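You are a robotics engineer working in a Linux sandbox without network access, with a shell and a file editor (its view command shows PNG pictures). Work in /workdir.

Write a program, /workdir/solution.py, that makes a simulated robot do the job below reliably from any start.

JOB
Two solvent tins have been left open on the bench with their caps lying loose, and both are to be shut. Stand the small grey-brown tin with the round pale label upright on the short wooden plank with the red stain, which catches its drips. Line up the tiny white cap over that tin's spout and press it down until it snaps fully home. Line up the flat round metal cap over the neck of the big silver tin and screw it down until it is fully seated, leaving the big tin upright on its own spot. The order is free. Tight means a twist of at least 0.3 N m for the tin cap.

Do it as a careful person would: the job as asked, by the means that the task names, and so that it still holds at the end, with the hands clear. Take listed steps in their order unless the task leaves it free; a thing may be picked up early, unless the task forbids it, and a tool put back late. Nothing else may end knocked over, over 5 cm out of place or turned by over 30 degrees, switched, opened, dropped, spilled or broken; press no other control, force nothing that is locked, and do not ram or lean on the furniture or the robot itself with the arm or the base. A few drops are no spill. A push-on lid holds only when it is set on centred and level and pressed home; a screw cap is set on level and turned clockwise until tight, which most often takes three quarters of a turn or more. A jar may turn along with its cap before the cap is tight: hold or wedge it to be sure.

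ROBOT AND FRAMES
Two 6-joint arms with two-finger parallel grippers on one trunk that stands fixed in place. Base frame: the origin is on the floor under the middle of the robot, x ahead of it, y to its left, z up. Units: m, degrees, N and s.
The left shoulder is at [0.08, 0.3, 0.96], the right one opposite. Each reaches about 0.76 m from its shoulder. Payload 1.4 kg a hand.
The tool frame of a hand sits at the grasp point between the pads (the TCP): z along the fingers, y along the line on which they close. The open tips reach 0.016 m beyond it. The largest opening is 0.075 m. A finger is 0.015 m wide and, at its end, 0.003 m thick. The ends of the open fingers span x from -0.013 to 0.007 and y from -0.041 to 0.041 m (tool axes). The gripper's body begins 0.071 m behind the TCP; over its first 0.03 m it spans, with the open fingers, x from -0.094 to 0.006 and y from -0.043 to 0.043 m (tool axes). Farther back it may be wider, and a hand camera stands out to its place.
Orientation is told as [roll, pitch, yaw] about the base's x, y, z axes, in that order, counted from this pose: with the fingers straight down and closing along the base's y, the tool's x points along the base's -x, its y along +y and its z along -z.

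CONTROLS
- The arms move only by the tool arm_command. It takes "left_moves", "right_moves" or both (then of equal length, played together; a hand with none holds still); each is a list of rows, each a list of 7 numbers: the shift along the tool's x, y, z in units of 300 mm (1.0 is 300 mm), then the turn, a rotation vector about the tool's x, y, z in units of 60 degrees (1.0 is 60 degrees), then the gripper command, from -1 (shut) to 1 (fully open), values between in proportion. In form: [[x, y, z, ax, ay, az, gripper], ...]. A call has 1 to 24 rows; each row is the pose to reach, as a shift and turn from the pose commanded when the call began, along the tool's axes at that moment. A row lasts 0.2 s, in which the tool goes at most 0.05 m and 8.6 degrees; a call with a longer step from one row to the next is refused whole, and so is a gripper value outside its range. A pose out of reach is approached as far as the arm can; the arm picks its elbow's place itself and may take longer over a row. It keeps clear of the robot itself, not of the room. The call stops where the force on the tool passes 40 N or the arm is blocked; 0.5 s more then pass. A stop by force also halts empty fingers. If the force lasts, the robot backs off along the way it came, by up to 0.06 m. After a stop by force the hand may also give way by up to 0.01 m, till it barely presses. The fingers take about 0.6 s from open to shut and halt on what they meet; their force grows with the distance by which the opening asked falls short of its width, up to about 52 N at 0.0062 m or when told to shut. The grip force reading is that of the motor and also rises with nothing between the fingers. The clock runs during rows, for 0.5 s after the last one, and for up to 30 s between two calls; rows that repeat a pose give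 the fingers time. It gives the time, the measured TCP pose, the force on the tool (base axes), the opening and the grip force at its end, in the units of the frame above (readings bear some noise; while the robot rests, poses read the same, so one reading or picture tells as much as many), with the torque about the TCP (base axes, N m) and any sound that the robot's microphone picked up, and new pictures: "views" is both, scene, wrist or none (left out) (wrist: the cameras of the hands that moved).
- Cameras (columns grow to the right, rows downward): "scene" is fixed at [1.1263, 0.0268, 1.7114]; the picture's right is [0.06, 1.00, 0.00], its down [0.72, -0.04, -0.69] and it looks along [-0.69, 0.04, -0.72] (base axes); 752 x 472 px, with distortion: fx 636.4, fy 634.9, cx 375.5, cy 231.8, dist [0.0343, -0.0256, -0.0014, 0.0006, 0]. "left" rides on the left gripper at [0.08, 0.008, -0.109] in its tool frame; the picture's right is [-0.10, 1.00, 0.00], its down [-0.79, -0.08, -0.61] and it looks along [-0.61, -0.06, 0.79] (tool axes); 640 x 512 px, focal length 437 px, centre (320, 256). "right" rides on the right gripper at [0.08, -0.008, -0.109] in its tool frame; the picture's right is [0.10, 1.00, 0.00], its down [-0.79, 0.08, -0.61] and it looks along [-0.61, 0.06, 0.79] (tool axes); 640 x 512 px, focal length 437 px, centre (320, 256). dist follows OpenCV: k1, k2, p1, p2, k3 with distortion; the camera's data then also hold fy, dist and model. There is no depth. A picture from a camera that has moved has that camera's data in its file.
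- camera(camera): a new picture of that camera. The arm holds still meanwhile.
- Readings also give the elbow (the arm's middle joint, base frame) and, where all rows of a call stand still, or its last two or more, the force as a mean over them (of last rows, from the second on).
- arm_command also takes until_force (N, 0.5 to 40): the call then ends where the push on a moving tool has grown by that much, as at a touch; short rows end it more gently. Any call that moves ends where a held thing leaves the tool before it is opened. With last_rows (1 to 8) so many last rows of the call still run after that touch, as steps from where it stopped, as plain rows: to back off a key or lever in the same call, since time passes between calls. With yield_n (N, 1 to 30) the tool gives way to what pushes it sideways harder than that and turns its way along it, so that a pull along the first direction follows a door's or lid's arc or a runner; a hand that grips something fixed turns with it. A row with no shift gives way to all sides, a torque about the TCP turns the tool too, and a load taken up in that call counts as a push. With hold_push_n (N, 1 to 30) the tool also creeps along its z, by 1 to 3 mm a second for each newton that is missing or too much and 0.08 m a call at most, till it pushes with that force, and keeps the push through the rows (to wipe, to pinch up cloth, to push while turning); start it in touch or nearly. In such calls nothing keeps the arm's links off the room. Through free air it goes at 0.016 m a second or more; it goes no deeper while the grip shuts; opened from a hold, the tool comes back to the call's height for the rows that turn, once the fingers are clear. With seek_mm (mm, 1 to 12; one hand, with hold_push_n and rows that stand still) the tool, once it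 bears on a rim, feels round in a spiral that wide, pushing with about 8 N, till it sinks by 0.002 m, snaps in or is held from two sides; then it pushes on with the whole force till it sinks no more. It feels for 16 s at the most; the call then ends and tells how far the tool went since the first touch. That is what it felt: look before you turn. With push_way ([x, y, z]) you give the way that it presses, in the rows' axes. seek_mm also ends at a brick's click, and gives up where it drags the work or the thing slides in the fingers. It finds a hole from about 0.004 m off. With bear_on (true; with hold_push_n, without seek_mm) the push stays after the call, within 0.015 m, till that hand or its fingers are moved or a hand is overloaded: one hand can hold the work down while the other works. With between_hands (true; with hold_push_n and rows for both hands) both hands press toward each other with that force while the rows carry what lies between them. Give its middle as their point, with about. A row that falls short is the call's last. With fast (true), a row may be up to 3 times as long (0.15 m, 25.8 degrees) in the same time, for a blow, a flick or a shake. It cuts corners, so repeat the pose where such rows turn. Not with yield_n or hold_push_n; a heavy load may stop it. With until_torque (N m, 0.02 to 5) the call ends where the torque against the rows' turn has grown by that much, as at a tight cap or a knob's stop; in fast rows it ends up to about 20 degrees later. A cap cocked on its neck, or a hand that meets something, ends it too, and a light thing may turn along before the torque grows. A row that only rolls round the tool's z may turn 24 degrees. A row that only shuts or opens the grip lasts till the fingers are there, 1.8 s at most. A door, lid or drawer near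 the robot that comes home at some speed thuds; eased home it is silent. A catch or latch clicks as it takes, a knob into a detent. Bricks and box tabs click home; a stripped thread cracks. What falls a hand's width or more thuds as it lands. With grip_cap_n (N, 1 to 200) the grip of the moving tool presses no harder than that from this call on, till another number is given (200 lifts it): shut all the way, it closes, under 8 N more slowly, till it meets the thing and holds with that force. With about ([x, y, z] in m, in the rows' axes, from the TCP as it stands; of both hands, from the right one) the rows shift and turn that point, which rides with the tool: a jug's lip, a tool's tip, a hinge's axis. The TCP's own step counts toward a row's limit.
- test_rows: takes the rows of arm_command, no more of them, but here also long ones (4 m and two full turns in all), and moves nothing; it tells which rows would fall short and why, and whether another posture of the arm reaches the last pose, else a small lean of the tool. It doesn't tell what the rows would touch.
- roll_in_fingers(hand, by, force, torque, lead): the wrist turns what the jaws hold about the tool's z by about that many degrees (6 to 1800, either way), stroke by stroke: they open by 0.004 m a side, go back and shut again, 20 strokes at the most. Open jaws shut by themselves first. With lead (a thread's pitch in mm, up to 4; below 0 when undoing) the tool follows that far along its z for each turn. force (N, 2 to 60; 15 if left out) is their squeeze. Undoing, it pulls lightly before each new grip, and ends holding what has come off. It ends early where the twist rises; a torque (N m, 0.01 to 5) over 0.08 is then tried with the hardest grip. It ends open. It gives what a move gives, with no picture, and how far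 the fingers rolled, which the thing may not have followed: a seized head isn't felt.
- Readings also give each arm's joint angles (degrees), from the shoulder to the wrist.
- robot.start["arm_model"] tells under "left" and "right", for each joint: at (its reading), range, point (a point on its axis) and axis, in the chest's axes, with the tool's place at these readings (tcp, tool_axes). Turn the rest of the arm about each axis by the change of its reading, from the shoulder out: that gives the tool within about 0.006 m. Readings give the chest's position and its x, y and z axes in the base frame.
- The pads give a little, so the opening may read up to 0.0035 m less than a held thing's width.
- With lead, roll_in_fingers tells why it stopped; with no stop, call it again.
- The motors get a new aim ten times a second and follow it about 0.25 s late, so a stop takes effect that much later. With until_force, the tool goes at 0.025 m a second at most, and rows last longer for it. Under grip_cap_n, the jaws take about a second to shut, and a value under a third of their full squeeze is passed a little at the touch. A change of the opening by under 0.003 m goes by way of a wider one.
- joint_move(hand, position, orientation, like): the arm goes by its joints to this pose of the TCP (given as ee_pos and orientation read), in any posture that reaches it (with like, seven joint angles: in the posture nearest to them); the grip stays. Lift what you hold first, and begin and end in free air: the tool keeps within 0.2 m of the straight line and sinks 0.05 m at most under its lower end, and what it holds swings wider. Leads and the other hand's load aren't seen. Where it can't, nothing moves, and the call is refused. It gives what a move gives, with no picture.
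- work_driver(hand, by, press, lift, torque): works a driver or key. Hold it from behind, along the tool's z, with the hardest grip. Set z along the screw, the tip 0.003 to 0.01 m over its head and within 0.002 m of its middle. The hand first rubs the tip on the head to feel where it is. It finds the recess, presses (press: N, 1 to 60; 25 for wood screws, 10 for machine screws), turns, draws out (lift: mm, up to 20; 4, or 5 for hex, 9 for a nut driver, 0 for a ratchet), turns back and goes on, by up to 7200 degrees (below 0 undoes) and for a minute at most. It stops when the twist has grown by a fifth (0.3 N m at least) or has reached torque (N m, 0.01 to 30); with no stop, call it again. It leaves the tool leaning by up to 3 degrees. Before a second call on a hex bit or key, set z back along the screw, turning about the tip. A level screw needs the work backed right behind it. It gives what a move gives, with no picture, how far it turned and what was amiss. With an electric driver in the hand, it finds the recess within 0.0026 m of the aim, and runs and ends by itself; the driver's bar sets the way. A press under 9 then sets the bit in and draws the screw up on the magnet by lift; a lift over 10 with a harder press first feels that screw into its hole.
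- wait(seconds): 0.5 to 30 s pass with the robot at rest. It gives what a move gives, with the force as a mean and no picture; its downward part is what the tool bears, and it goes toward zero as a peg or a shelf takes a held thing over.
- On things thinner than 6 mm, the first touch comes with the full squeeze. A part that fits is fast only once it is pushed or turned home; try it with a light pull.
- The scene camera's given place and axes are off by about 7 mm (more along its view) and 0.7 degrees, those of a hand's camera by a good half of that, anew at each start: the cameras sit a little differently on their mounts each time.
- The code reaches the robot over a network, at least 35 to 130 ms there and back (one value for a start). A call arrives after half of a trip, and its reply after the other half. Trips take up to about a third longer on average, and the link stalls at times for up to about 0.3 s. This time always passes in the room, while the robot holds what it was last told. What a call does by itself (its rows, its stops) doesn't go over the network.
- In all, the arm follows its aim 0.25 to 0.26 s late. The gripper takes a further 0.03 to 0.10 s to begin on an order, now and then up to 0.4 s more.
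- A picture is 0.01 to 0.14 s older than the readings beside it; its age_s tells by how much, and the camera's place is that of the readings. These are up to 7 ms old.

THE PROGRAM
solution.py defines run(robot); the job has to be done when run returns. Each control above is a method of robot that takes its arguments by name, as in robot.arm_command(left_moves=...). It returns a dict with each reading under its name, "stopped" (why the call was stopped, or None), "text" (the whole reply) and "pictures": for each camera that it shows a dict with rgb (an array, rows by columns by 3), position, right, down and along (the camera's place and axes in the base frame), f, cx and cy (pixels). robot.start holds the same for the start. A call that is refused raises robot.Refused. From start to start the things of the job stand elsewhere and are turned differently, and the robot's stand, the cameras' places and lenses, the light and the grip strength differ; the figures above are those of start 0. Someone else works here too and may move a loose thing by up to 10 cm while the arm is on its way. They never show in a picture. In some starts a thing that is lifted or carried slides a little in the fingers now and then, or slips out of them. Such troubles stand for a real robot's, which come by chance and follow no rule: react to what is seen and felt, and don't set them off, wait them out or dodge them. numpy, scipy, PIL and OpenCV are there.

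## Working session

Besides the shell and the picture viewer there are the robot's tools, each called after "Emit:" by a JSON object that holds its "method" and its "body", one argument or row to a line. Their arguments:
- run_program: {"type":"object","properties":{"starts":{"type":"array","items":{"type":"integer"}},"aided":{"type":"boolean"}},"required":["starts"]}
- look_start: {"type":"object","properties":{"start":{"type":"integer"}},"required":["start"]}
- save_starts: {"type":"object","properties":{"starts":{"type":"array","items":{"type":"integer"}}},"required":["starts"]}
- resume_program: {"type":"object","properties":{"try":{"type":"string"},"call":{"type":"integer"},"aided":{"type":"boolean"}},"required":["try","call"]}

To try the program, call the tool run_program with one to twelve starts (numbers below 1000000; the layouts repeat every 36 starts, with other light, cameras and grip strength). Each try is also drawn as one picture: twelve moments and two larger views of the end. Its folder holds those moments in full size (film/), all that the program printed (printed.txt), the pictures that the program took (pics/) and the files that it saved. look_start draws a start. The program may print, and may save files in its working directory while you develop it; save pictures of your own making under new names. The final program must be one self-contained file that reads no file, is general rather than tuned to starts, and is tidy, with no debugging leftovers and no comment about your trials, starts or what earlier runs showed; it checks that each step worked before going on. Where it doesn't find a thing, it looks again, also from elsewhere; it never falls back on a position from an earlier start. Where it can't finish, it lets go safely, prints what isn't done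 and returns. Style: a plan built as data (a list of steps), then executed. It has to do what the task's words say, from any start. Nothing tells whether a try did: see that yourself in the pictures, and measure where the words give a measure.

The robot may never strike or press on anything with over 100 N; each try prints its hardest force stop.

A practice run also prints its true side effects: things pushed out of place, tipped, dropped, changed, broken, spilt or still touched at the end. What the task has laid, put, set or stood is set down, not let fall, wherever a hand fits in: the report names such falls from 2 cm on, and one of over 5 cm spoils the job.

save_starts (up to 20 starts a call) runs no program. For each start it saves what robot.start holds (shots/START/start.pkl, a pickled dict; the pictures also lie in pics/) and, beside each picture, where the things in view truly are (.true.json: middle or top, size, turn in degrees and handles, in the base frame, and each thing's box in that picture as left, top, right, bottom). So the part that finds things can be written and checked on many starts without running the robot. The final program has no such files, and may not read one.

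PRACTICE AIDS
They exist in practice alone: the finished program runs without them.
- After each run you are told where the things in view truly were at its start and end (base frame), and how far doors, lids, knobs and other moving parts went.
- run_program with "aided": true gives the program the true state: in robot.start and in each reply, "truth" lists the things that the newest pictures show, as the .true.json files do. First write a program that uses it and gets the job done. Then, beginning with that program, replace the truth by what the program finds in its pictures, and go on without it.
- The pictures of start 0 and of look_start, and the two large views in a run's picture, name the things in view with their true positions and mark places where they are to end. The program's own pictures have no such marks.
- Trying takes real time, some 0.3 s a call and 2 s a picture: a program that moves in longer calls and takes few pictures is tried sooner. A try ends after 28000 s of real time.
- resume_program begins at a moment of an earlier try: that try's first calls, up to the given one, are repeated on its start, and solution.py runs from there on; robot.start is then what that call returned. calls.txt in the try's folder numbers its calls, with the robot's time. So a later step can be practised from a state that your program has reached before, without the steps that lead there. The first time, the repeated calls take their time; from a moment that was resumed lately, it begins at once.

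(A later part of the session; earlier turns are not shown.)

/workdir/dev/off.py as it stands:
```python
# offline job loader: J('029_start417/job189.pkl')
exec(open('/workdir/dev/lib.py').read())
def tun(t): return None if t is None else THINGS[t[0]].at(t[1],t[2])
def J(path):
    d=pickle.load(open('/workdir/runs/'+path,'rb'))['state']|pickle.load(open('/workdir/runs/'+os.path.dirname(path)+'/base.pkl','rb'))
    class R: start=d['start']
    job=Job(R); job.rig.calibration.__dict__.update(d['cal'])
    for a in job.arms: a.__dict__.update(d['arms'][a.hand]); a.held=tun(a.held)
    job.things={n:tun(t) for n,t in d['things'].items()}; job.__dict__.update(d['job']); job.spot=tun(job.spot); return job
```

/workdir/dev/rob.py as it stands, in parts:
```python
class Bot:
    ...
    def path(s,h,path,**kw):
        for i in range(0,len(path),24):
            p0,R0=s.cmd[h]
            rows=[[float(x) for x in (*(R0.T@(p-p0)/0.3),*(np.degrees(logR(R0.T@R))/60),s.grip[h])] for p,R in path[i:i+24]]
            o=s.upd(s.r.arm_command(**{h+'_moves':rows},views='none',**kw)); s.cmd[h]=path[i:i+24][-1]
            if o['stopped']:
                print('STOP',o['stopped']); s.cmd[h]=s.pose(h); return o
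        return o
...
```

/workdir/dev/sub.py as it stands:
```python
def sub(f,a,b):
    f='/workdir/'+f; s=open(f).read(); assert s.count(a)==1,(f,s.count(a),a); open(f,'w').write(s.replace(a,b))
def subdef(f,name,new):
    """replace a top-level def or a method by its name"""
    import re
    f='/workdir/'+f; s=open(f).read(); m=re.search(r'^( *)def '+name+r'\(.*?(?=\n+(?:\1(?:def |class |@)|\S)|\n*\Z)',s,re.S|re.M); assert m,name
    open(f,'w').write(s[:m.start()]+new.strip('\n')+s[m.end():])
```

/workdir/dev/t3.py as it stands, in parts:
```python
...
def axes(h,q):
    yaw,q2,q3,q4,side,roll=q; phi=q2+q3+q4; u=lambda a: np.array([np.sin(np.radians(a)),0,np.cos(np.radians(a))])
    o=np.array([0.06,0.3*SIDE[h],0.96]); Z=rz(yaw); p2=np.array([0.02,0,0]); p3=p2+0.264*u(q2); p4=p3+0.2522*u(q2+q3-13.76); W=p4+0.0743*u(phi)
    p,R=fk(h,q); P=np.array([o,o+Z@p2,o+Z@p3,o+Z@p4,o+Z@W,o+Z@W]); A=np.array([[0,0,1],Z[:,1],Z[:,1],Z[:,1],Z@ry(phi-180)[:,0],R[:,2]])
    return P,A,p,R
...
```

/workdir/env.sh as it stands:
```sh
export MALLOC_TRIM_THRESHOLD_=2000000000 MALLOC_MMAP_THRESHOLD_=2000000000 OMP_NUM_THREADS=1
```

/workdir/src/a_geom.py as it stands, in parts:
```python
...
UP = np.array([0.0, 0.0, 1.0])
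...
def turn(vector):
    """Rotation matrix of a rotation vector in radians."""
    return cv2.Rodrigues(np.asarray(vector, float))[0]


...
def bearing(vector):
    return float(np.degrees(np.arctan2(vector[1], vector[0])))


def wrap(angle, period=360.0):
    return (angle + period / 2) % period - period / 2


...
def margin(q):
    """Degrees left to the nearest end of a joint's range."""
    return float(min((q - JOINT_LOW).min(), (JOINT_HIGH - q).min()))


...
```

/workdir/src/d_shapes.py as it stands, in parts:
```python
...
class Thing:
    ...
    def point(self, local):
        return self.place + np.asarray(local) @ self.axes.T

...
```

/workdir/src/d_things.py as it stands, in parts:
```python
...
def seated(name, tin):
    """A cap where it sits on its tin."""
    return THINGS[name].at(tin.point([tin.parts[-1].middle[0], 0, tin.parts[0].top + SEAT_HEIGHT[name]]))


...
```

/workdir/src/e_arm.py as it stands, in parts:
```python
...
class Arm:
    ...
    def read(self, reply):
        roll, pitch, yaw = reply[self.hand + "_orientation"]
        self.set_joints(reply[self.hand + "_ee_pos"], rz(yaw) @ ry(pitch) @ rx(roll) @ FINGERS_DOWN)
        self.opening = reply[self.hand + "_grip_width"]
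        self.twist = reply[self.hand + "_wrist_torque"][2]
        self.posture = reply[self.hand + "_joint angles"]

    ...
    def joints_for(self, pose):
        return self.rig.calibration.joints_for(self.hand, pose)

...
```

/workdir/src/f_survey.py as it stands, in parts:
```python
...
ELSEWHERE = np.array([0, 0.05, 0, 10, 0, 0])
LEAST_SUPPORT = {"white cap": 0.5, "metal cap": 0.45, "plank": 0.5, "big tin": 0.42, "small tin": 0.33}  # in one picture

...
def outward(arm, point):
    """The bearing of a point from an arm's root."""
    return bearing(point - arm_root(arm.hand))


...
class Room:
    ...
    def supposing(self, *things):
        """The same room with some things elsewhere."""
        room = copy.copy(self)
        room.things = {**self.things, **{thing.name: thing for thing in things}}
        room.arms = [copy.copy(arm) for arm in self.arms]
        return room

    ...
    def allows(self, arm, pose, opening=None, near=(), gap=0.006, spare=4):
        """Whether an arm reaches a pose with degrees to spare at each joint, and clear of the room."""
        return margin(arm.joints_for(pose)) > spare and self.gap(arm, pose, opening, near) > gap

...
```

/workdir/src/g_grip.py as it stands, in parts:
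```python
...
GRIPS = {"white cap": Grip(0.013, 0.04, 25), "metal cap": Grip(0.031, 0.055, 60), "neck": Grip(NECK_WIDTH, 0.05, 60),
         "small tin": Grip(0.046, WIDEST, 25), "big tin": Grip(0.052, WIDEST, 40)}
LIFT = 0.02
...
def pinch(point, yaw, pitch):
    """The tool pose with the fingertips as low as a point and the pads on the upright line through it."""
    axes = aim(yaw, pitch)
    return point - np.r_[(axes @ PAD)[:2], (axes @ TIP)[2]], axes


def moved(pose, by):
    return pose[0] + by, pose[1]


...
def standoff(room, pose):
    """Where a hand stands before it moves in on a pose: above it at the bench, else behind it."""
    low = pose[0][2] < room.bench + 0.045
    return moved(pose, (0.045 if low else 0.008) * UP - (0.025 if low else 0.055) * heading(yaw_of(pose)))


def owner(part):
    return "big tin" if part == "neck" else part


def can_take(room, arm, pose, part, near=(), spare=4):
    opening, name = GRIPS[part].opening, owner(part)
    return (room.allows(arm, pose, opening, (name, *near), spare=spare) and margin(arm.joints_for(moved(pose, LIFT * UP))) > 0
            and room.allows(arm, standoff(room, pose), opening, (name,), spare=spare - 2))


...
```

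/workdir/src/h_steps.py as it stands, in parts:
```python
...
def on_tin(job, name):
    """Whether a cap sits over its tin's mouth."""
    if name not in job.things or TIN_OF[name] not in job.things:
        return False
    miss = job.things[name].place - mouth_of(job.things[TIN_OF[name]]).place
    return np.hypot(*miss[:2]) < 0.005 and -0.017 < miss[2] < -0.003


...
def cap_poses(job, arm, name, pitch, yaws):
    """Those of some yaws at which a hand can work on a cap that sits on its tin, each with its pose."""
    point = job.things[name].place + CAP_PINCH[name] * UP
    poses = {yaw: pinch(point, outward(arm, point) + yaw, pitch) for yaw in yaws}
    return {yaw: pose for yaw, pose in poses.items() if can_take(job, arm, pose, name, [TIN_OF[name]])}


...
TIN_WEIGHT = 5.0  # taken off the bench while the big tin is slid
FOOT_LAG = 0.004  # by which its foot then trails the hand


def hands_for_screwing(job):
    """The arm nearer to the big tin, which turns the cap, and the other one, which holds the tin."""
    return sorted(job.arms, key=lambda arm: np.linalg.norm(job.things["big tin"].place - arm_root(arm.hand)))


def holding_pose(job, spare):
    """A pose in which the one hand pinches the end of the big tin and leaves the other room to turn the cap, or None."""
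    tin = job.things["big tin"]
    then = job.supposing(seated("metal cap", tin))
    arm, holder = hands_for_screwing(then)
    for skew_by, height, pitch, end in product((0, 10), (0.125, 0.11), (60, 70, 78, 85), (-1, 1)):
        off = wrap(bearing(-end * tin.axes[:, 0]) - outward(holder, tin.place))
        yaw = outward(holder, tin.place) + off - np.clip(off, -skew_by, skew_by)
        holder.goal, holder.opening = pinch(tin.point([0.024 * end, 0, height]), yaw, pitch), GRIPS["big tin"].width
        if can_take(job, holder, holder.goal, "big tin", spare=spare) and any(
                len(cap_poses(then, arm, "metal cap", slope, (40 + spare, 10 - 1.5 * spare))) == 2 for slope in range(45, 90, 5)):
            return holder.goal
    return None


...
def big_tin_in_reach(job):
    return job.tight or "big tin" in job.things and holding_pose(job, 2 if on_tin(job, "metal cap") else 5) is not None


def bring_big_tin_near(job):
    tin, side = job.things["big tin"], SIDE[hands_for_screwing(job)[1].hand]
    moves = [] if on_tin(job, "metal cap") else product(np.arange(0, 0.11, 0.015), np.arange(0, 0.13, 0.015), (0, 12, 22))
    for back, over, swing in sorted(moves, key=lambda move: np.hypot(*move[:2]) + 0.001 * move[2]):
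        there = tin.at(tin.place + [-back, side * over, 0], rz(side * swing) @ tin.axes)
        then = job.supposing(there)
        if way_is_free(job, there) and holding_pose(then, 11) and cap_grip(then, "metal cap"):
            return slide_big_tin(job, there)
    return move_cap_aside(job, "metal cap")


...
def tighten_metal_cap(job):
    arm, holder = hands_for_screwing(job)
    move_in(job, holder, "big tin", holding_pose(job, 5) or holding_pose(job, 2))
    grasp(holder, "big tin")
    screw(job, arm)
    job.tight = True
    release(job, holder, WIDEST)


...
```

```bash
cd /workdir; . env.sh; python3 dev/t44.py; python3 dev/summ.py 029; grep -h "Trouble\|SLIDE" runs/029_start417/log.txt runs/029_start388/log.txt runs/029_start424/log.txt runs/029_start372/log.txt
```

```text
417 122 set [ 587. -215.] -90 h0.125 p70 m-13j3/-13 g25/25 st2 | h0.125 p78 m-13j3/17 g21/21 st2 | h0.125 p85 m3j3/30 g24/31 st2 | h0.11 p70 m-13j3/-13 g12/12 st2 | h0.11 p78 m-13j3/21 g21/21 st2 | h0.11 p85 m8j3/30 g16/16 st2
417 189 bring [ 587. -216.] -90 h0.125 p70 m-13j3/-13 g25/25 st2 | h0.125 p78 m-13j3/16 g21/21 st2 | h0.125 p85 m2j3/30 g31/31 st2 | h0.11 p70 m-13j3/-13 g12/12 st2 | h0.11 p78 m-13j3/20 g21/21 st2 | h0.11 p85 m8j3/30 g16/16 st2
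417 221 bring [ 587. -216.] -90 h0.125 p70 m-13j3/-13 g25/25 st2 | h0.125 p78 m-13j3/16 g21/21 st2 | h0.125 p85 m2j3/30 g30/30 st2 | h0.11 p70 m-13j3/-13 g12/12 st2 | h0.11 p78 m-13j3/20 g21/21 st2 | h0.11 p85 m7j3/30 g15/15 st2
417 253 set [ 588. -217.] -80 h0.125 p70 m-13j3/18 g25/25 st1 | h0.125 p78 m7j3/36 g21/21 st2 | h0.125 p85 m23j3/44 g30/30 st2 | h0.11 p70 m-13j3/23 g12/12 st1 | h0.11 p78 m12j3/38 g21/21 st2 | h0.11 p85 m26j3/44 g15/15 st2
417 320 screw [ 588. -217.] -79 h0.125 p70 m-13j3/18 g25/25 st1 | h0.125 p78 m6j3/35 g21/21 st2 | h0.125 p85 m23j3/44 g31/31 st2 | h0.11 p70 m-13j3/23 g12/12 st1 | h0.11 p78 m11j3/38 g21/21 st2 | h0.11 p85 m26j3/44 g16/16 st2
372 141 bring [ 561. -267.] -89 h0.125 p70 m-14j3/-14 g25/25 st1 | h0.125 p78 m-14j3/8 g21/21 st2 | h0.125 p85 m-14j3/24 g23/31 st2 | h0.11 p70 m-14j3/-14 g12/12 st1 | h0.11 p78 m-14j3/13 g21/21 st2 | h0.11 p85 m-14j3/27 g16/16 st2
372 174 bring [ 560. -270.] -79 h0.125 p70 m-14j3/6 g25/25 st1 | h0.125 p78 m-14j3/28 g21/21 st1 | h0.125 p85 m8j3/39 g19/31 st2 | h0.11 p70 m-14j3/13 g12/12 st1 | h0.11 p78 m-14j3/31 g21/21 st1 | h0.11 p85 m12j3/41 g4/16 st2
372 206 set [ 560. -260.] -78 h0.125 p70 m-14j3/14 g25/25 st1 | h0.125 p78 m-14j3/33 g21/21 st1 | h0.125 p85 m16j3/43 g19/30 st2 | h0.11 p70 m-14j3/19 g12/12 st1 | h0.11 p78 m0j3/36 g21/21 st1 | h0.11 p85 m19j3/45 g12/15 st2
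372 258 screw [ 560. -259.] -78 h0.125 p70 m-14j3/14 g25/25 st1 | h0.125 p78 m-14j3/33 g21/21 st1 | h0.125 p85 m16j3/43 g31/31 st2 | h0.11 p70 m-14j3/19 g12/12 st1 | h0.11 p78 m-0j3/36 g21/21 st1 | h0.11 p85 m19j3/45 g16/16 st2
388 138 bring [ 634. -174.] -91 h0.125 p70 m-13j3/-13 g25/25 st2 | h0.125 p78 m-13j3/-13 g21/21 st2 | h0.125 p85 m-13j3/-13 g24/31 st2 | h0.11 p70 m-13j3/-13 g12/12 st2 | h0.11 p78 m-13j3/-13 g21/21 st2 | h0.11 p85 m-13j3/1 g16/16 st2
388 163 bring [ 634. -173.] -91 h0.125 p70 m-13j3/-13 g25/25 st2 | h0.125 p78 m-13j3/-13 g21/21 st2 | h0.125 p85 m-13j3/-9 g24/31 st2 | h0.11 p70 m-13j3/-13 g12/12 st2 | h0.11 p78 m-13j3/-13 g21/21 st2 | h0.11 p85 m-13j3/2 g16/16 st2
388 195 bring [ 637. -163.] -80 h0.125 p70 m-13j3/-13 g25/25 st1 | h0.125 p78 m-13j3/17 g21/21 st2 | h0.125 p85 m-4j3/30 g19/31 st2 | h0.11 p70 m-13j3/-13 g12/12 st1 | h0.11 p78 m-13j3/21 g21/21 st2 | h0.11 p85 m4j3/33 g16/16 st2
388 220 bring [ 637. -163.] -80 h0.125 p70 m-13j3/-13 g25/25 st1 | h0.125 p78 m-13j3/17 g21/21 st2 | h0.125 p85 m-3j3/31 g19/31 st2 | h0.11 p70 m-13j3/-13 g12/12 st1 | h0.11 p78 m-13j3/21 g21/21 st2 | h0.11 p85 m4j3/33 g16/16 st2
388 252 set [ 640. -166.] -68 h0.125 p70 m-13j3/18 g25/25 st1 | h0.125 p78 m-1j3/35 g21/21 st1 | h0.125 p85 m20j3/45 g19/31 st2 | h0.11 p70 m-13j3/22 g12/12 st1 | h0.11 p78 m7j3/38 g21/21 st1 | h0.11 p85 m23j3/47 g4/16 st2
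388 311 screw [ 639. -166.] -68 h0.125 p70 m-13j3/19 g25/25 st1 | h0.125 p78 m2j3/36 g21/21 st1 | h0.125 p85 m21j3/46 g31/31 st2 | h0.11 p70 m-13j3/24 g12/12 st1 | h0.11 p78 m8j3/39 g21/21 st1 | h0.11 p85 m24j3/48 g16/16 st2
424 137 bring [ 634. -174.] -91 h0.125 p70 m-13j3/-13 g25/25 st2 | h0.125 p78 m-13j3/-13 g21/21 st2 | h0.125 p85 m-13j3/-13 g24/31 st2 | h0.11 p70 m-13j3/-13 g12/12 st2 | h0.11 p78 m-13j3/-13 g21/21 st2 | h0.11 p85 m-13j3/-1 g16/16 st2
424 169 bring [ 639. -165.] -79 h0.125 p70 m-13j3/-13 g25/25 st1 | h0.125 p78 m-13j3/17 g21/21 st2 | h0.125 p85 m-6j3/30 g19/31 st2 | h0.11 p70 m-13j3/-13 g12/12 st1 | h0.11 p78 m-13j3/21 g21/21 st2 | h0.11 p85 m2j3/33 g15/16 st2
424 201 set [ 640. -167.] -67 h0.125 p70 m-13j3/19 g25/25 st1 | h0.125 p78 m0j3/36 g21/21 st1 | h0.125 p85 m20j3/45 g20/31 st2 | h0.11 p70 m-13j3/23 g12/12 st1 | h0.11 p78 m7j3/39 g21/21 st1 | h0.11 p85 m23j3/47 g5/16 st2
424 260 screw [ 640. -167.] -66 h0.125 p70 m-13j3/20 g25/25 st1 | h0.125 p78 m2j3/37 g21/21 st1 | h0.125 p85 m21j3/46 g31/31 st2 | h0.11 p70 m-13j3/24 g12/12 st1 | h0.11 p78 m9j3/39 g21/21 st1 | h0.11 p85 m24j3/48 g16/16 st2
97 [[-0.15, -0.43, -0.43, -0.15, -0.3, -0.28], [0.17, 0.6, -0.02, 0.42, 0.24, 0.13]] [0 1 0 0 1 0] [-0.14  0.42 -0.11  0.04  0.52 -0.34] [-31.  25.  81.  32.  21. -20.]
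99 [[-0.15, -0.43, -0.56, -0.15, -0.32, -0.28], [0.19, 0.66, -0.02, 0.49, 0.24, 0.1]] [1 1 0 1 0 1] [ 0.24  0.79 -0.89  0.69 -0.38  0.02] [-29.  30.  75.  34.  20. -19.]
107 [[-0.15, -0.65, -0.64, -0.42, -0.31, -0.2], [0.18, 0.58, -0.11, 0.31, 0.31, 0.17]] [1 0 1 0 0 1] [ 0.07 -1.09 -0.44 -1.03 -0.21  0.36] [-1. 18. 86. 33.  1.  1.]
333 press:2o/1pl/snap13 stand:2.2,5. bring set:8o/2pl screw:5x T.06 .27 .38 .4 .43 .56 .59 max-free [0.11] leave
341 press:4o/1pl/snap13 stand:0.1,5.3 bring set:3o/1pl screw:5x T.1 .16 .39 .48 .49 .49 .62 max-free [0.13] leave
356 press:4o/1pl/snap13 stand:4.9,16.4 bring set:7o/2pl screw:5x T.26 .31 .33 .42 .4 .59 .6 max-free [0.12] leave
367 press:2o/1pl/snap13 stand:-0.4,4.6 bring set:12o/4pl screw:5x T.15 .34 .43 .5 .48 .54 .6 max-free [0.13] leave
372 press:6o/1pl/snap9 stand:0.8,3.1 bring bring set:3o/1pl screw:5x T.07 .11 .25 .5 .52 .53 .66 max-free [0.17] leave
388 press:5o/1pl/snap13 stand:3.2,3.7 bring ! bring bring ! bring set:5o/1pl screw:5x T.08 .09 .23 .46 .49 .56 .6 max-free [0.14] leave
395 press:2o/1pl/snap13 stand:1.2,4.1 bring set:4o/1pl screw:5x T.04 .28 .36 .4 .49 .55 .64 max-free [0.17] leave
403 press:5o/1pl/snap9 stand:0.9,9.6 bring set:3o/1pl screw:5x T.35 .4 .46 .39 .45 .61 .61 max-free [0.14] leave
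417 press:2o/1pl/snap13 stand:4.7,8.4 set:7o/3pl set:7o/3pl bring bring screw:4x T.12 .06 .33 .34 .46 .53 .58 max-free [0.15] leave
424 press:5o/1pl/snap13 stand:1.,3.9 bring bring set:5o/1pl screw:5x T.11 .11 .21 .51 .49 .55 .63 max-free [0.19] leave
438 press:4o/2pl/snap13 stand:1.5,4.1 bring set:6o/3pl screw:5x T.1 .21 .42 .27 .51 .48 .59 max-free [0.13] leave
445 press:5o/1pl/snap13 stand:5.3,5.6 set:5o/1pl screw:4x T.23 .39 .27 .5 .52 .52 .64 max-free [0.14]
221[385] SLIDE to [ 587. -216.  899.] -78
413[682] SLIDE to [ 587. -215.  899.] -90
138[242] SLIDE to [ 634. -159.  899.] -79
Trouble with 'bring the big tin within reach of both hands': the big tin is not where it was seen.
163[284] SLIDE to [ 634. -158.  899.] -79
195[340] SLIDE to [ 637. -163.  899.] -68
Trouble with 'bring the big tin within reach of both hands': the big tin is not where it was seen.
220[382] SLIDE to [ 637. -163.  899.] -68
414[698] SLIDE to [ 634. -174.  899.] -91
137[236] SLIDE to [ 634. -159.  898.] -79
169[290] SLIDE to [ 639. -165.  898.] -67
362[596] SLIDE to [ 634. -174.  898.] -91
141[240] SLIDE to [ 560. -266.  895.] -77
174[292] SLIDE to [ 560. -255.  895.] -79
360[581] SLIDE to [ 561. -266.  895.] -89
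```

```bash
cd /workdir; grep -n "STEP\|Trouble\|>>\|move_in\|grasp\|release\|FOUND" runs/027_start0/log.txt | cut -c1-250 | head -50; cat dev/moves.py; ls runs | tail -30 | tr '\n' ' '; du -sh runs; df -h /workdir | tail -1
```

```text
3:32[37] FOUND bench 0.8976 edge 0.493 big tin [ 643. -126.  897.] -91 s0.46; small tin [625.  74. 898.] 87 s0.47; plank [673. 239. 897.] 77 s0.46; metal cap [584. -26. 897.] 0 s0.67; white cap [575. 144. 898.] 0 s0.59
4:32[37] STEP press the white cap home on the small tin
5:32[37] move_in left white cap [569. 146. 917.] yaw -17 pitch 52 margin 72
8:39[71]   grasp white cap 0.0122 dp [ 0.3 -0.1 -0.3]
42:   >> 63 heard: snap
46:65[114]   release left
48:90[162] FOUND bench 0.8976 edge 0.493 big tin [ 643. -126.  897.] -91 s0.47; small tin [627.  75. 898.] 86 s0.40; plank [694. 295. 897.] 76 s0.46; metal cap [584. -26. 897.] 0 s0.66; white cap [ 628.   74. 1010.] 0 s0.56
49:90[162] STEP stand the small tin on the plank
50:90[162] move_in left small tin [625.  75. 972.] yaw -4 pitch 55 margin 36
53:97[186]   grasp small tin 0.0462 dp [ 0.6  0.2 -0.3]
54:Trouble with 'stand the small tin on the plank': a move was stopped: stopped in row 10 (left hand): the held thing left the tool; the commanded pose is now the measured one.
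56:101[193]   release left
58:122[229] FOUND bench 0.8976 edge 0.493 big tin [ 643. -126.  897.] -91 s0.46; small tin [645.  80. 898.] 84 s0.41; plank [694. 295. 897.] 76 s0.45; metal cap [584. -26. 897.] 0 s0.65; white cap [ 645.   80. 1010.] 0 s0.54
59:122[229] STEP stand the small tin on the plank
60:122[229] move_in left small tin [642.  80. 972.] yaw -6 pitch 55 margin 31
63:132[252]   grasp small tin 0.0458 dp [0.9 0.3 1. ]
67:143[280]   release left
69:168[329] FOUND bench 0.8976 edge 0.493 big tin [ 643. -126.  897.] -91 s0.47; small tin [695. 293. 918.] 89 s0.43; plank [694. 295. 897.] 76 s0.46; metal cap [584. -26. 897.] 0 s0.66; white cap [ 696.  292. 1030.] 0 s0.48
70:168[329] STEP bring the big tin within reach of both hands
72:168[329] move_in right neck [ 636. -152. 1090.] yaw 7 pitch 55 margin 12
75:176[347]   grasp neck 0.0252 dp [ 0.5  0.2 -0.3]
79:179[352]   release right
81:200[388] FOUND bench 0.8976 edge 0.493 big tin [ 644. -129.  897.] -80 s0.44; small tin [695. 292. 918.] 89 s0.42; plank [694. 295. 897.] 76 s0.46; metal cap [584. -26. 897.] 0 s0.66; white cap [ 695.  292. 1030.] 0 s0.45
82:200[388] STEP set the metal cap on the big tin's neck
83:200[388] move_in right metal cap [577. -28. 914.] yaw 18 pitch 58 margin 65
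86:207[404]   grasp metal cap 0.0298 dp [ 1.3 -0.8  0.1]
112:225[437]   release right
114:250[482] FOUND bench 0.8976 edge 0.493 big tin [ 641. -129.  898.] -79 s0.40; small tin [695. 293. 918.] 89 s0.42; plank [694. 295. 897.] 76 s0.46; metal cap [ 646. -154. 1078.] 0 s0.45; white cap [ 695.  292. 1030.] 0 s0.46
115:250[482] STEP screw the metal cap tight
116:250[482] move_in left big tin [ 633.  -96. 1031.] yaw -69 pitch 85 margin 15
119:259[500]   grasp big tin 0.0539 dp [ 0.1 -0.2 -2.5]
121:259[500] move_in right metal cap [ 642. -162. 1092.] yaw 59 pitch 70 margin 12
124:266[511]   grasp metal cap 0.0296 dp [ 0.4 -0.4  0.3]
133:278[529]   grasp metal cap 0.0295 dp [1.9 0.6 0.8]
142:290[546]   grasp metal cap 0.0299 dp [ 0.1 -0.5 -0.8]
151:302[564]   grasp metal cap 0.0298 dp [-0.1  0.2 -3.1]
160:314[581]   grasp metal cap 0.0295 dp [0.4 0.4 3.8]
166:319[586]   release right
168:321[590]   release left
170:346[634] FOUND bench 0.8976 edge 0.493 big tin [ 642. -133.  898.] -72 s0.41; small tin [695. 292. 918.] 89 s0.42; plank [694. 295. 897.] 76 s0.46; metal cap [ 650. -157. 1075.] 0 s0.41; white cap [ 695.  292. 1030.] 0 s0.45
171:346[634] STEP leave the big tin on its own spot
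173:346[634] move_in right metal cap [ 642. -159. 1092.] yaw 16 pitch 60 margin 26
176:356[652]   grasp metal cap 0.0297 dp [-0.7 -0.1 -2.3]
180:359[658]   release right
182:380[692] FOUND bench 0.8976 edge 0.493 big tin [ 639. -128.  898.] -90 s0.42; small tin [695. 293. 918.] 89 s0.42; plank [694. 295. 897.] 76 s0.46; metal cap [ 640. -153. 1075.] 0 s0.43; white cap [ 695.  292. 1030.] 0 s0.47
import pickle,glob,sys,os,numpy as np
for run in sys.argv[1:]:
    last={}; out=[]
    for f in sorted(glob.glob(f'{run}/v*.pkl')):
        d=pickle.load(open(f,'rb')); T=d['truth'] or []; T=T['things'] if isinstance(T,dict) else T
        for t in T:
            if t['name'] not in('finish test plank','thinner tin','naphtha tin','tin cap','spout cap'): continue
            c=np.array(t.get('centre',t.get('middle')))
            if t['name'] in last and np.linalg.norm(c-last[t['name']][0])>.015 and d['caller'] in('survey','<listcomp>') and int(os.path.basename(f)[1:4])<34 or t['name'] in last and 'plank' in t['name'] and np.linalg.norm(c-last[t['name']][0])>.005: out.append(f"{t['name']} {last[t['name']][1]}->{os.path.basename(f)} {last[t['name']][0]}->{c} tcp {[np.round(a[0][0],2).tolist() for a in d['arms'].values()]}")
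            last[t['name']]=c,os.path.basename(f)
    if out: print(run,*out,sep='\n  ')
025_start26 026_start9 027_start0 027_start12 027_start3 027_start31 028_start301 028_start302 028_start303 028_start304 028_start305 028_start306 028_start307 028_start308 028_start309 028_start310 028_start319 028_start333 029_start333 029_start341 029_start356 029_start367 029_start372 029_start388 029_start395 029_start403 029_start417 029_start424 029_start438 029_start445 4.3G	runs
/dev/vda        252G  6.1G   76G   8% /
```

```bash
cd /workdir; . env.sh; cat > /tmp/p1.py <<'EOF'
exec(open('/workdir/dev/sub.py').read())
subdef('src/g_grip.py','can_take','''
def can_take(room, arm, pose, part, near=(), spare=4, lift=LIFT):
    opening, name = GRIPS[part].opening, owner(part)
    return (room.allows(arm, pose, opening, (name, *near), spare=spare) and margin(arm.joints_for(moved(pose, lift * UP))) > 0
            and room.allows(arm, standoff(room, pose), opening, (name,), spare=spare - 2))
''')
sub('src/h_steps.py','''FOOT_LAG = 0.004  # by which its foot then trails the hand
''','''FOOT_LAG = 0.004  # by which its foot then trails the hand
# Degrees to spare at the joints of the arm that holds the tin, and yaws between which the other one is free to turn.
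Leeway = namedtuple("Leeway", "spare yaws")
AMPLE, FAIR, BARE = Leeway(18, (50, -5)), Leeway(7, (45, 2)), Leeway(1, (41, 9))
''')
subdef('src/h_steps.py','holding_pose','''
def holding_pose(job, leeway):
    """A pose in which the one hand pinches the end of the big tin and leaves the other room to turn the cap, or None."""
    tin = job.things["big tin"]
    then = job.supposing(seated("metal cap", tin))
    arm, holder = hands_for_screwing(then)
    for skew_by, height, pitch, end in product((0, 10), (0.125, 0.11), (60, 70, 78, 85), (-1, 1)):
        off = wrap(bearing(-end * tin.axes[:, 0]) - outward(holder, tin.place))
        yaw = outward(holder, tin.place) + off - np.clip(off, -skew_by, skew_by)
        holder.goal, holder.opening = pinch(tin.point([0.024 * end, 0, height]), yaw, pitch), GRIPS["big tin"].width
        if can_take(then, holder, holder.goal, "big tin", spare=leeway.spare, lift=0) and any(
                len(cap_poses(then, arm, "metal cap", slope, leeway.yaws)) == 2 for slope in range(45, 90, 5)):
            return holder.goal
    return None
''')
sub('src/h_steps.py','holding_pose(job, 2 if on_tin(job, "metal cap") else 5) is not None','bool(holding_pose(job, BARE if on_tin(job, "metal cap") else FAIR))')
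sub('src/h_steps.py','holding_pose(then, 11)','holding_pose(then, AMPLE)')
sub('src/h_steps.py','holding_pose(job, 5) or holding_pose(job, 2))','holding_pose(job, AMPLE) or holding_pose(job, FAIR) or holding_pose(job, BARE))')
sub('src/f_survey.py','"big tin": 0.42','"big tin": 0.38')
EOF
python3 /tmp/p1.py; cat > /tmp/t.py <<'EOF'
exec(open('/workdir/dev/off.py').read())
import re
for run in sorted(glob.glob('/workdir/runs/029_*')):
    L=open(run+'/log.txt').read(); r=os.path.basename(run); o=[]
    for n,s in re.findall(r'(\d+)\[\d+\] STEP (bring|set|screw)',L):
        job=J(f'{r}/job{n}.pkl'); t=job.things['big tin']; o.append(f"{s}{(t.place*1000).round()[:2]}{round(bearing(t.axes[:,0]))}:"+''.join('AFB'[i] if holding_pose(job,l) else '-' for i,l in enumerate((AMPLE,FAIR,BARE))))
    print(r,*o)
EOF
python3 /tmp/t.py
```

```text
029_start333 bring[ 682. -118.]-90:--- set[ 668. -105.]-78:-FB screw[ 668. -105.]-78:-FB
029_start341 bring[ 646. -176.]-91:--- set[ 635. -165.]-80:-FB screw[ 634. -165.]-81:-FB
029_start356 bring[ 634. -172.]-90:--- set[ 636. -174.]-78:-FB screw[ 636. -174.]-78:-FB
029_start367 bring[ 640. -114.]-89:-FB set[ 639. -116.]-77:AFB screw[ 640. -116.]-77:AFB
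029_start372 bring[ 561. -267.]-89:--- bring[ 560. -270.]-79:-FB set[ 560. -260.]-78:AFB screw[ 560. -259.]-78:AFB
029_start388 bring[ 634. -174.]-91:--- bring[ 634. -173.]-91:--- bring[ 637. -163.]-80:--B bring[ 637. -163.]-80:--B set[ 640. -166.]-68:-FB screw[ 639. -166.]-68:-FB
029_start395 bring[ 595. -221.]-90:--- set[ 596. -221.]-79:AFB screw[ 596. -221.]-79:AFB
029_start403 bring[ 641. -114.]-89:-FB set[ 642. -116.]-77:AFB screw[ 641. -117.]-78:AFB
029_start417 set[ 587. -215.]-90:-FB bring[ 587. -216.]-90:-FB bring[ 587. -216.]-90:-FB set[ 588. -217.]-80:AFB screw[ 588. -217.]-79:AFB
029_start424 bring[ 634. -174.]-91:--- bring[ 639. -165.]-79:--B set[ 640. -167.]-67:-FB screw[ 640. -167.]-66:-FB
029_start438 bring[ 651. -168.]-90:--- set[ 637. -155.]-80:-FB screw[ 636. -155.]-79:-FB
029_start445 set[ 597. -121.]-90:AFB screw[ 596. -120.]-90:AFB
```

```bash
cd /workdir; . env.sh; (timeout 560 python3 dev/mock.py "range(0,18)" "[0.0]" > /tmp/m1.txt &  timeout 560 python3 dev/mock.py "range(18,36)" "[0.0]" > /tmp/m2.txt; wait); cat /tmp/m1.txt /tmp/m2.txt | sed 's/l:wc[^ ]* y[^ ]* p[^ ]* w[^ ]* //' | cut -c1-230
```

```text
0 +0.00  l:st y0 p50 h0.07 w0.24/0 SLIDE[0. 0.]-78 r:nn y17 p60 r:mc y18 p61 w0.24/0 l:bt y-68 p85 h0.13 st40/-15 r:mc y55 p70 SLIDE[0. 0.]-90 r:mc y17 p60 |m11 10s  
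1 +0.00  l:st y0 p55 h0.07 w0.24/0 SLIDE[-2.  0.]-78 r:nn y13 p55 r:mc y-6 p55 w0.24/0 l:bt y-68 p85 h0.12 st30/-20 r:mc y40 p60 SLIDE[2. 0.]-90 r:mc y13 p55 |m6 9s  
2 +0.00  r:wc y7 p49 w0.21/0 l:st y0 p50 h0.07 w0.24/0 SLIDE[0. 0.]-78 r:nn y9 p45 r:mc y11 p49 w0.21/0 l:bt y-68 p85 h0.12 st45/-15 r:mc y51 p60 SLIDE[0. 0.]-90 r:mc y9 p50 |m6 6s  
3 +0.00  r:wc y24 p55 w0.21/0 l:st y0 p60 h0.07 w0.24/0 SLIDE[-5.  2.]-78 r:nn y8 p55 r:mc y-11 p70 w0.24/0 l:bt y-68 p85 h0.13 st45/-10 r:mc y52 p60 SLIDE[ 5. -2.]-90 r:mc y10 p55 |m8 10s  
4 +0.00  l:st y0 p55 h0.07 w0.24/0 SLIDE[-2.  0.]-78 r:nn y13 p55 r:mc y-6 p55 w0.24/0 l:bt y-68 p85 h0.12 st30/-20 r:mc y40 p60 SLIDE[2. 0.]-90 r:mc y13 p55 |m10 8s  
5 +0.00  l:st y0 p45 h0.07 w0.24/0 r:mc y21 p52 w0.24/0 l:bt y-80 p85 h0.13 st45/-30 r:mc y61 p65 |m11 6s  
6 +0.00  l:st y0 p55 h0.07 w0.24/0 SLIDE[-2.  0.]-78 r:nn y13 p55 r:mc y-6 p55 w0.24/0 l:bt y-68 p85 h0.12 st30/-20 r:mc y40 p60 SLIDE[2. 0.]-90 r:mc y13 p55 |m10 9s  
7 +0.00  l:st y0 p50 h0.07 w0.27/12 SLIDE[0. 0.]-78 r:nn y17 p60 r:mc y18 p61 w0.24/0 l:bt y-68 p85 h0.13 st40/-15 r:mc y55 p70 SLIDE[0. 0.]-90 r:mc y17 p60 |m9 8s  
8 +0.00  l:st y0 p50 h0.07 w0.24/12 SLIDE[0. 0.]-78 r:nn y17 p60 r:mc y18 p61 w0.24/0 l:bt y-68 p85 h0.13 st40/-15 r:mc y55 p70 SLIDE[0. 0.]-90 r:mc y17 p60 |m-0 7s  
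9 +0.00  l:st y0 p65 h0.07 w0.30/24 SLIDE[-2.  0.]-68 r:nn y16 p70 r:mc y16 p67 w0.24/0 l:bt y-58 p85 h0.12 st45/-5 r:mc y59 p80 SLIDE[2. 0.]-90 r:mc y16 p70 |m6 8s  
10 +0.00  r:wc y24 p55 w0.21/0 l:st y0 p60 h0.07 w0.24/0 SLIDE[-5.  1.]-78 r:nn y8 p55 r:mc y-11 p70 w0.24/0 l:bt y-68 p85 h0.13 st45/-10 r:mc y52 p60 SLIDE[ 5. -1.]-90 r:mc y10 p55 |m7 10s  
11 +0.00  r:wc y24 p55 w0.21/0 l:st y0 p60 h0.07 w0.21/0 SLIDE[-5.  2.]-78 r:nn y8 p55 r:mc y-11 p70 w0.24/0 l:bt y-68 p85 h0.13 st45/-10 r:mc y52 p60 SLIDE[ 5. -2.]-90 r:mc y10 p55 |m8 9s  
12 +0.00  r:wc y6 p49 w0.21/0 l:st y0 p50 h0.07 w0.24/0 SLIDE[0. 0.]-78 r:nn y4 p45 r:mc y-13 p46 w0.21/0 l:bt y-68 p85 h0.13 st45/-5 r:mc y46 p50 SLIDE[0. 0.]-90 r:mc y4 p45 |m5 6s  
13 +0.00  l:st y0 p45 h0.07 w0.24/0 r:mc y21 p52 w0.24/0 l:bt y-80 p85 h0.13 st45/-30 r:mc y61 p65 |m11 5s  
14 +0.00  l:st y0 p45 h0.07 w0.24/0 r:mc y21 p52 w0.24/0 l:bt y-80 p85 h0.13 st45/-30 r:mc y61 p65 |m11 6s  
15 +0.00  l:st y0 p50 h0.07 w0.30/12 SLIDE[0. 0.]-78 r:nn y17 p60 r:mc y18 p61 w0.24/0 l:bt y-68 p85 h0.13 st40/-15 r:mc y55 p70 SLIDE[0. 0.]-90 r:mc y17 p60 |m6 7s  
16 +0.00  l:st y0 p45 h0.07 w0.24/0 r:mc y6 p49 w0.21/0 l:bt y-80 p85 h0.12 st45/-30 r:mc y56 p60 |m7 7s  
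17 +0.00  l:st y0 p55 h0.07 w0.27/12 SLIDE[-2.  0.]-78 r:nn y13 p55 r:mc y-6 p55 w0.24/0 l:bt y-68 p85 h0.12 st30/-20 r:mc y40 p60 SLIDE[2. 0.]-90 r:mc y13 p55 |m9 7s  
18 +0.00  l:st y0 p45 h0.07 w0.24/0 r:mc y6 p49 w0.21/0 l:bt y-80 p85 h0.12 st45/-30 r:mc y56 p60 |m9 7s  
19 +0.00  r:wc y7 p49 w0.21/0 l:st y0 p50 h0.07 w0.24/0 SLIDE[0. 0.]-78 r:nn y9 p45 r:mc y11 p49 w0.21/0 l:bt y-68 p85 h0.12 st45/-15 r:mc y51 p60 SLIDE[0. 0.]-90 r:mc y9 p50 |m6 7s  
20 +0.00  l:st y0 p45 h0.07 w0.24/0 r:mc y21 p52 w0.24/0 l:bt y-80 p85 h0.13 st45/-30 r:mc y61 p65 |m11 6s  
21 +0.00  r:wc y7 p49 w0.21/0 l:st y0 p50 h0.07 w0.24/0 SLIDE[0. 0.]-78 r:nn y9 p45 r:mc y11 p49 w0.21/0 l:bt y-68 p85 h0.12 st45/-15 r:mc y51 p60 SLIDE[0. 0.]-90 r:mc y9 p50 |m6 6s  
22 +0.00  r:wc y24 p55 w0.21/0 l:st y0 p60 h0.07 w0.24/0 SLIDE[-5.  2.]-78 r:nn y8 p55 r:mc y-11 p70 w0.24/0 l:bt y-68 p85 h0.13 st45/-10 r:mc y52 p60 SLIDE[ 5. -2.]-90 r:mc y10 p55 |m8 11s  
23 +0.00  l:st y0 p45 h0.07 w0.24/0 r:mc y6 p49 w0.21/0 l:bt y-80 p85 h0.12 st45/-30 r:mc y56 p60 |m9 7s  
24 +0.00  r:wc y7 p49 w0.21/0 l:st y0 p50 h0.07 w0.24/0 SLIDE[0. 0.]-78 r:nn y9 p45 r:mc y11 p49 w0.21/0 l:bt y-68 p85 h0.12 st45/-15 r:mc y51 p60 SLIDE[0. 0.]-90 r:mc y9 p50 |m6 7s  
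25 +0.00  l:st y0 p55 h0.07 w0.24/0 SLIDE[-2.  0.]-78 r:nn y13 p55 r:mc y-6 p55 w0.24/0 l:bt y-68 p85 h0.12 st30/-20 r:mc y40 p60 SLIDE[2. 0.]-90 r:mc y13 p55 |m10 7s  
26 +0.00  l:st y0 p45 h0.07 w0.24/0 r:mc y29 p46 w0.21/0 l:bt y-90 p85 h0.13 st45/-35 r:mc y57 p50 |m11 6s  
27 +0.00  l:st y0 p45 h0.07 w0.24/0 r:mc y29 p46 w0.21/0 l:bt y-90 p85 h0.13 st45/-35 r:mc y57 p50 |m11 8s  
28 +0.00  l:st y0 p55 h0.07 w0.24/0 SLIDE[-2.  0.]-78 r:nn y13 p55 r:mc y-6 p55 w0.24/0 l:bt y-68 p85 h0.12 st30/-20 r:mc y40 p60 SLIDE[2. 0.]-90 r:mc y13 p55 |m10 7s  
29 +0.00  l:st y0 p55 h0.07 w0.24/0 SLIDE[-2.  0.]-78 r:nn y13 p55 r:mc y-6 p55 w0.24/0 l:bt y-68 p85 h0.12 st30/-20 r:mc y40 p60 SLIDE[2. 0.]-90 r:mc y13 p55 |m10 7s  
30 +0.00  r:wc y7 p49 w0.21/0 l:st y0 p50 h0.07 w0.24/0 SLIDE[0. 0.]-78 r:nn y9 p45 r:mc y11 p49 w0.21/0 l:bt y-68 p85 h0.12 st45/-15 r:mc y51 p60 SLIDE[0. 0.]-90 r:mc y9 p50 |m6 6s  
31 +0.00  r:wc y32 p64 w0.21/24 l:st y0 p70 h0.09 w0.24/0 r:mc y8 p39 SLIDE[-6.  6.]-78 r:nn y7 p65 r:mc y-5 p58 w0.24/0 l:bt y-68 p85 h0.12 st40/-15 r:mc y51 p65 SLIDE[ 6. -6.]-90 r:mc y14 p65 |m5 13s  
32 +0.00  l:st y0 p55 h0.07 w0.27/24 SLIDE[-2.  0.]-78 r:nn y13 p55 r:mc y-6 p55 w0.24/0 l:bt y-68 p85 h0.12 st30/-20 r:mc y40 p60 SLIDE[2. 0.]-90 r:mc y13 p55 |m2 7s  
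33 +0.00  l:st y0 p50 h0.07 w0.24/0 SLIDE[0. 0.]-78 r:nn y17 p60 r:mc y18 p61 w0.24/0 l:bt y-68 p85 h0.13 st40/-15 r:mc y55 p70 SLIDE[0. 0.]-90 r:mc y17 p60 |m11 6s  
34 +0.00  l:st y0 p45 h0.07 w0.24/0 r:mc y6 p49 w0.21/0 l:bt y-80 p85 h0.12 st45/-30 r:mc y56 p60 |m9 8s  
35 +0.00  r:wc y7 p49 w0.21/0 l:st y0 p50 h0.07 w0.24/0 SLIDE[0. 0.]-78 r:nn y9 p45 r:mc y11 p49 w0.21/0 l:bt y-68 p85 h0.12 st45/-15 r:mc y51 p60 SLIDE[0. 0.]-90 r:mc y9 p50 |m6 5s  
```

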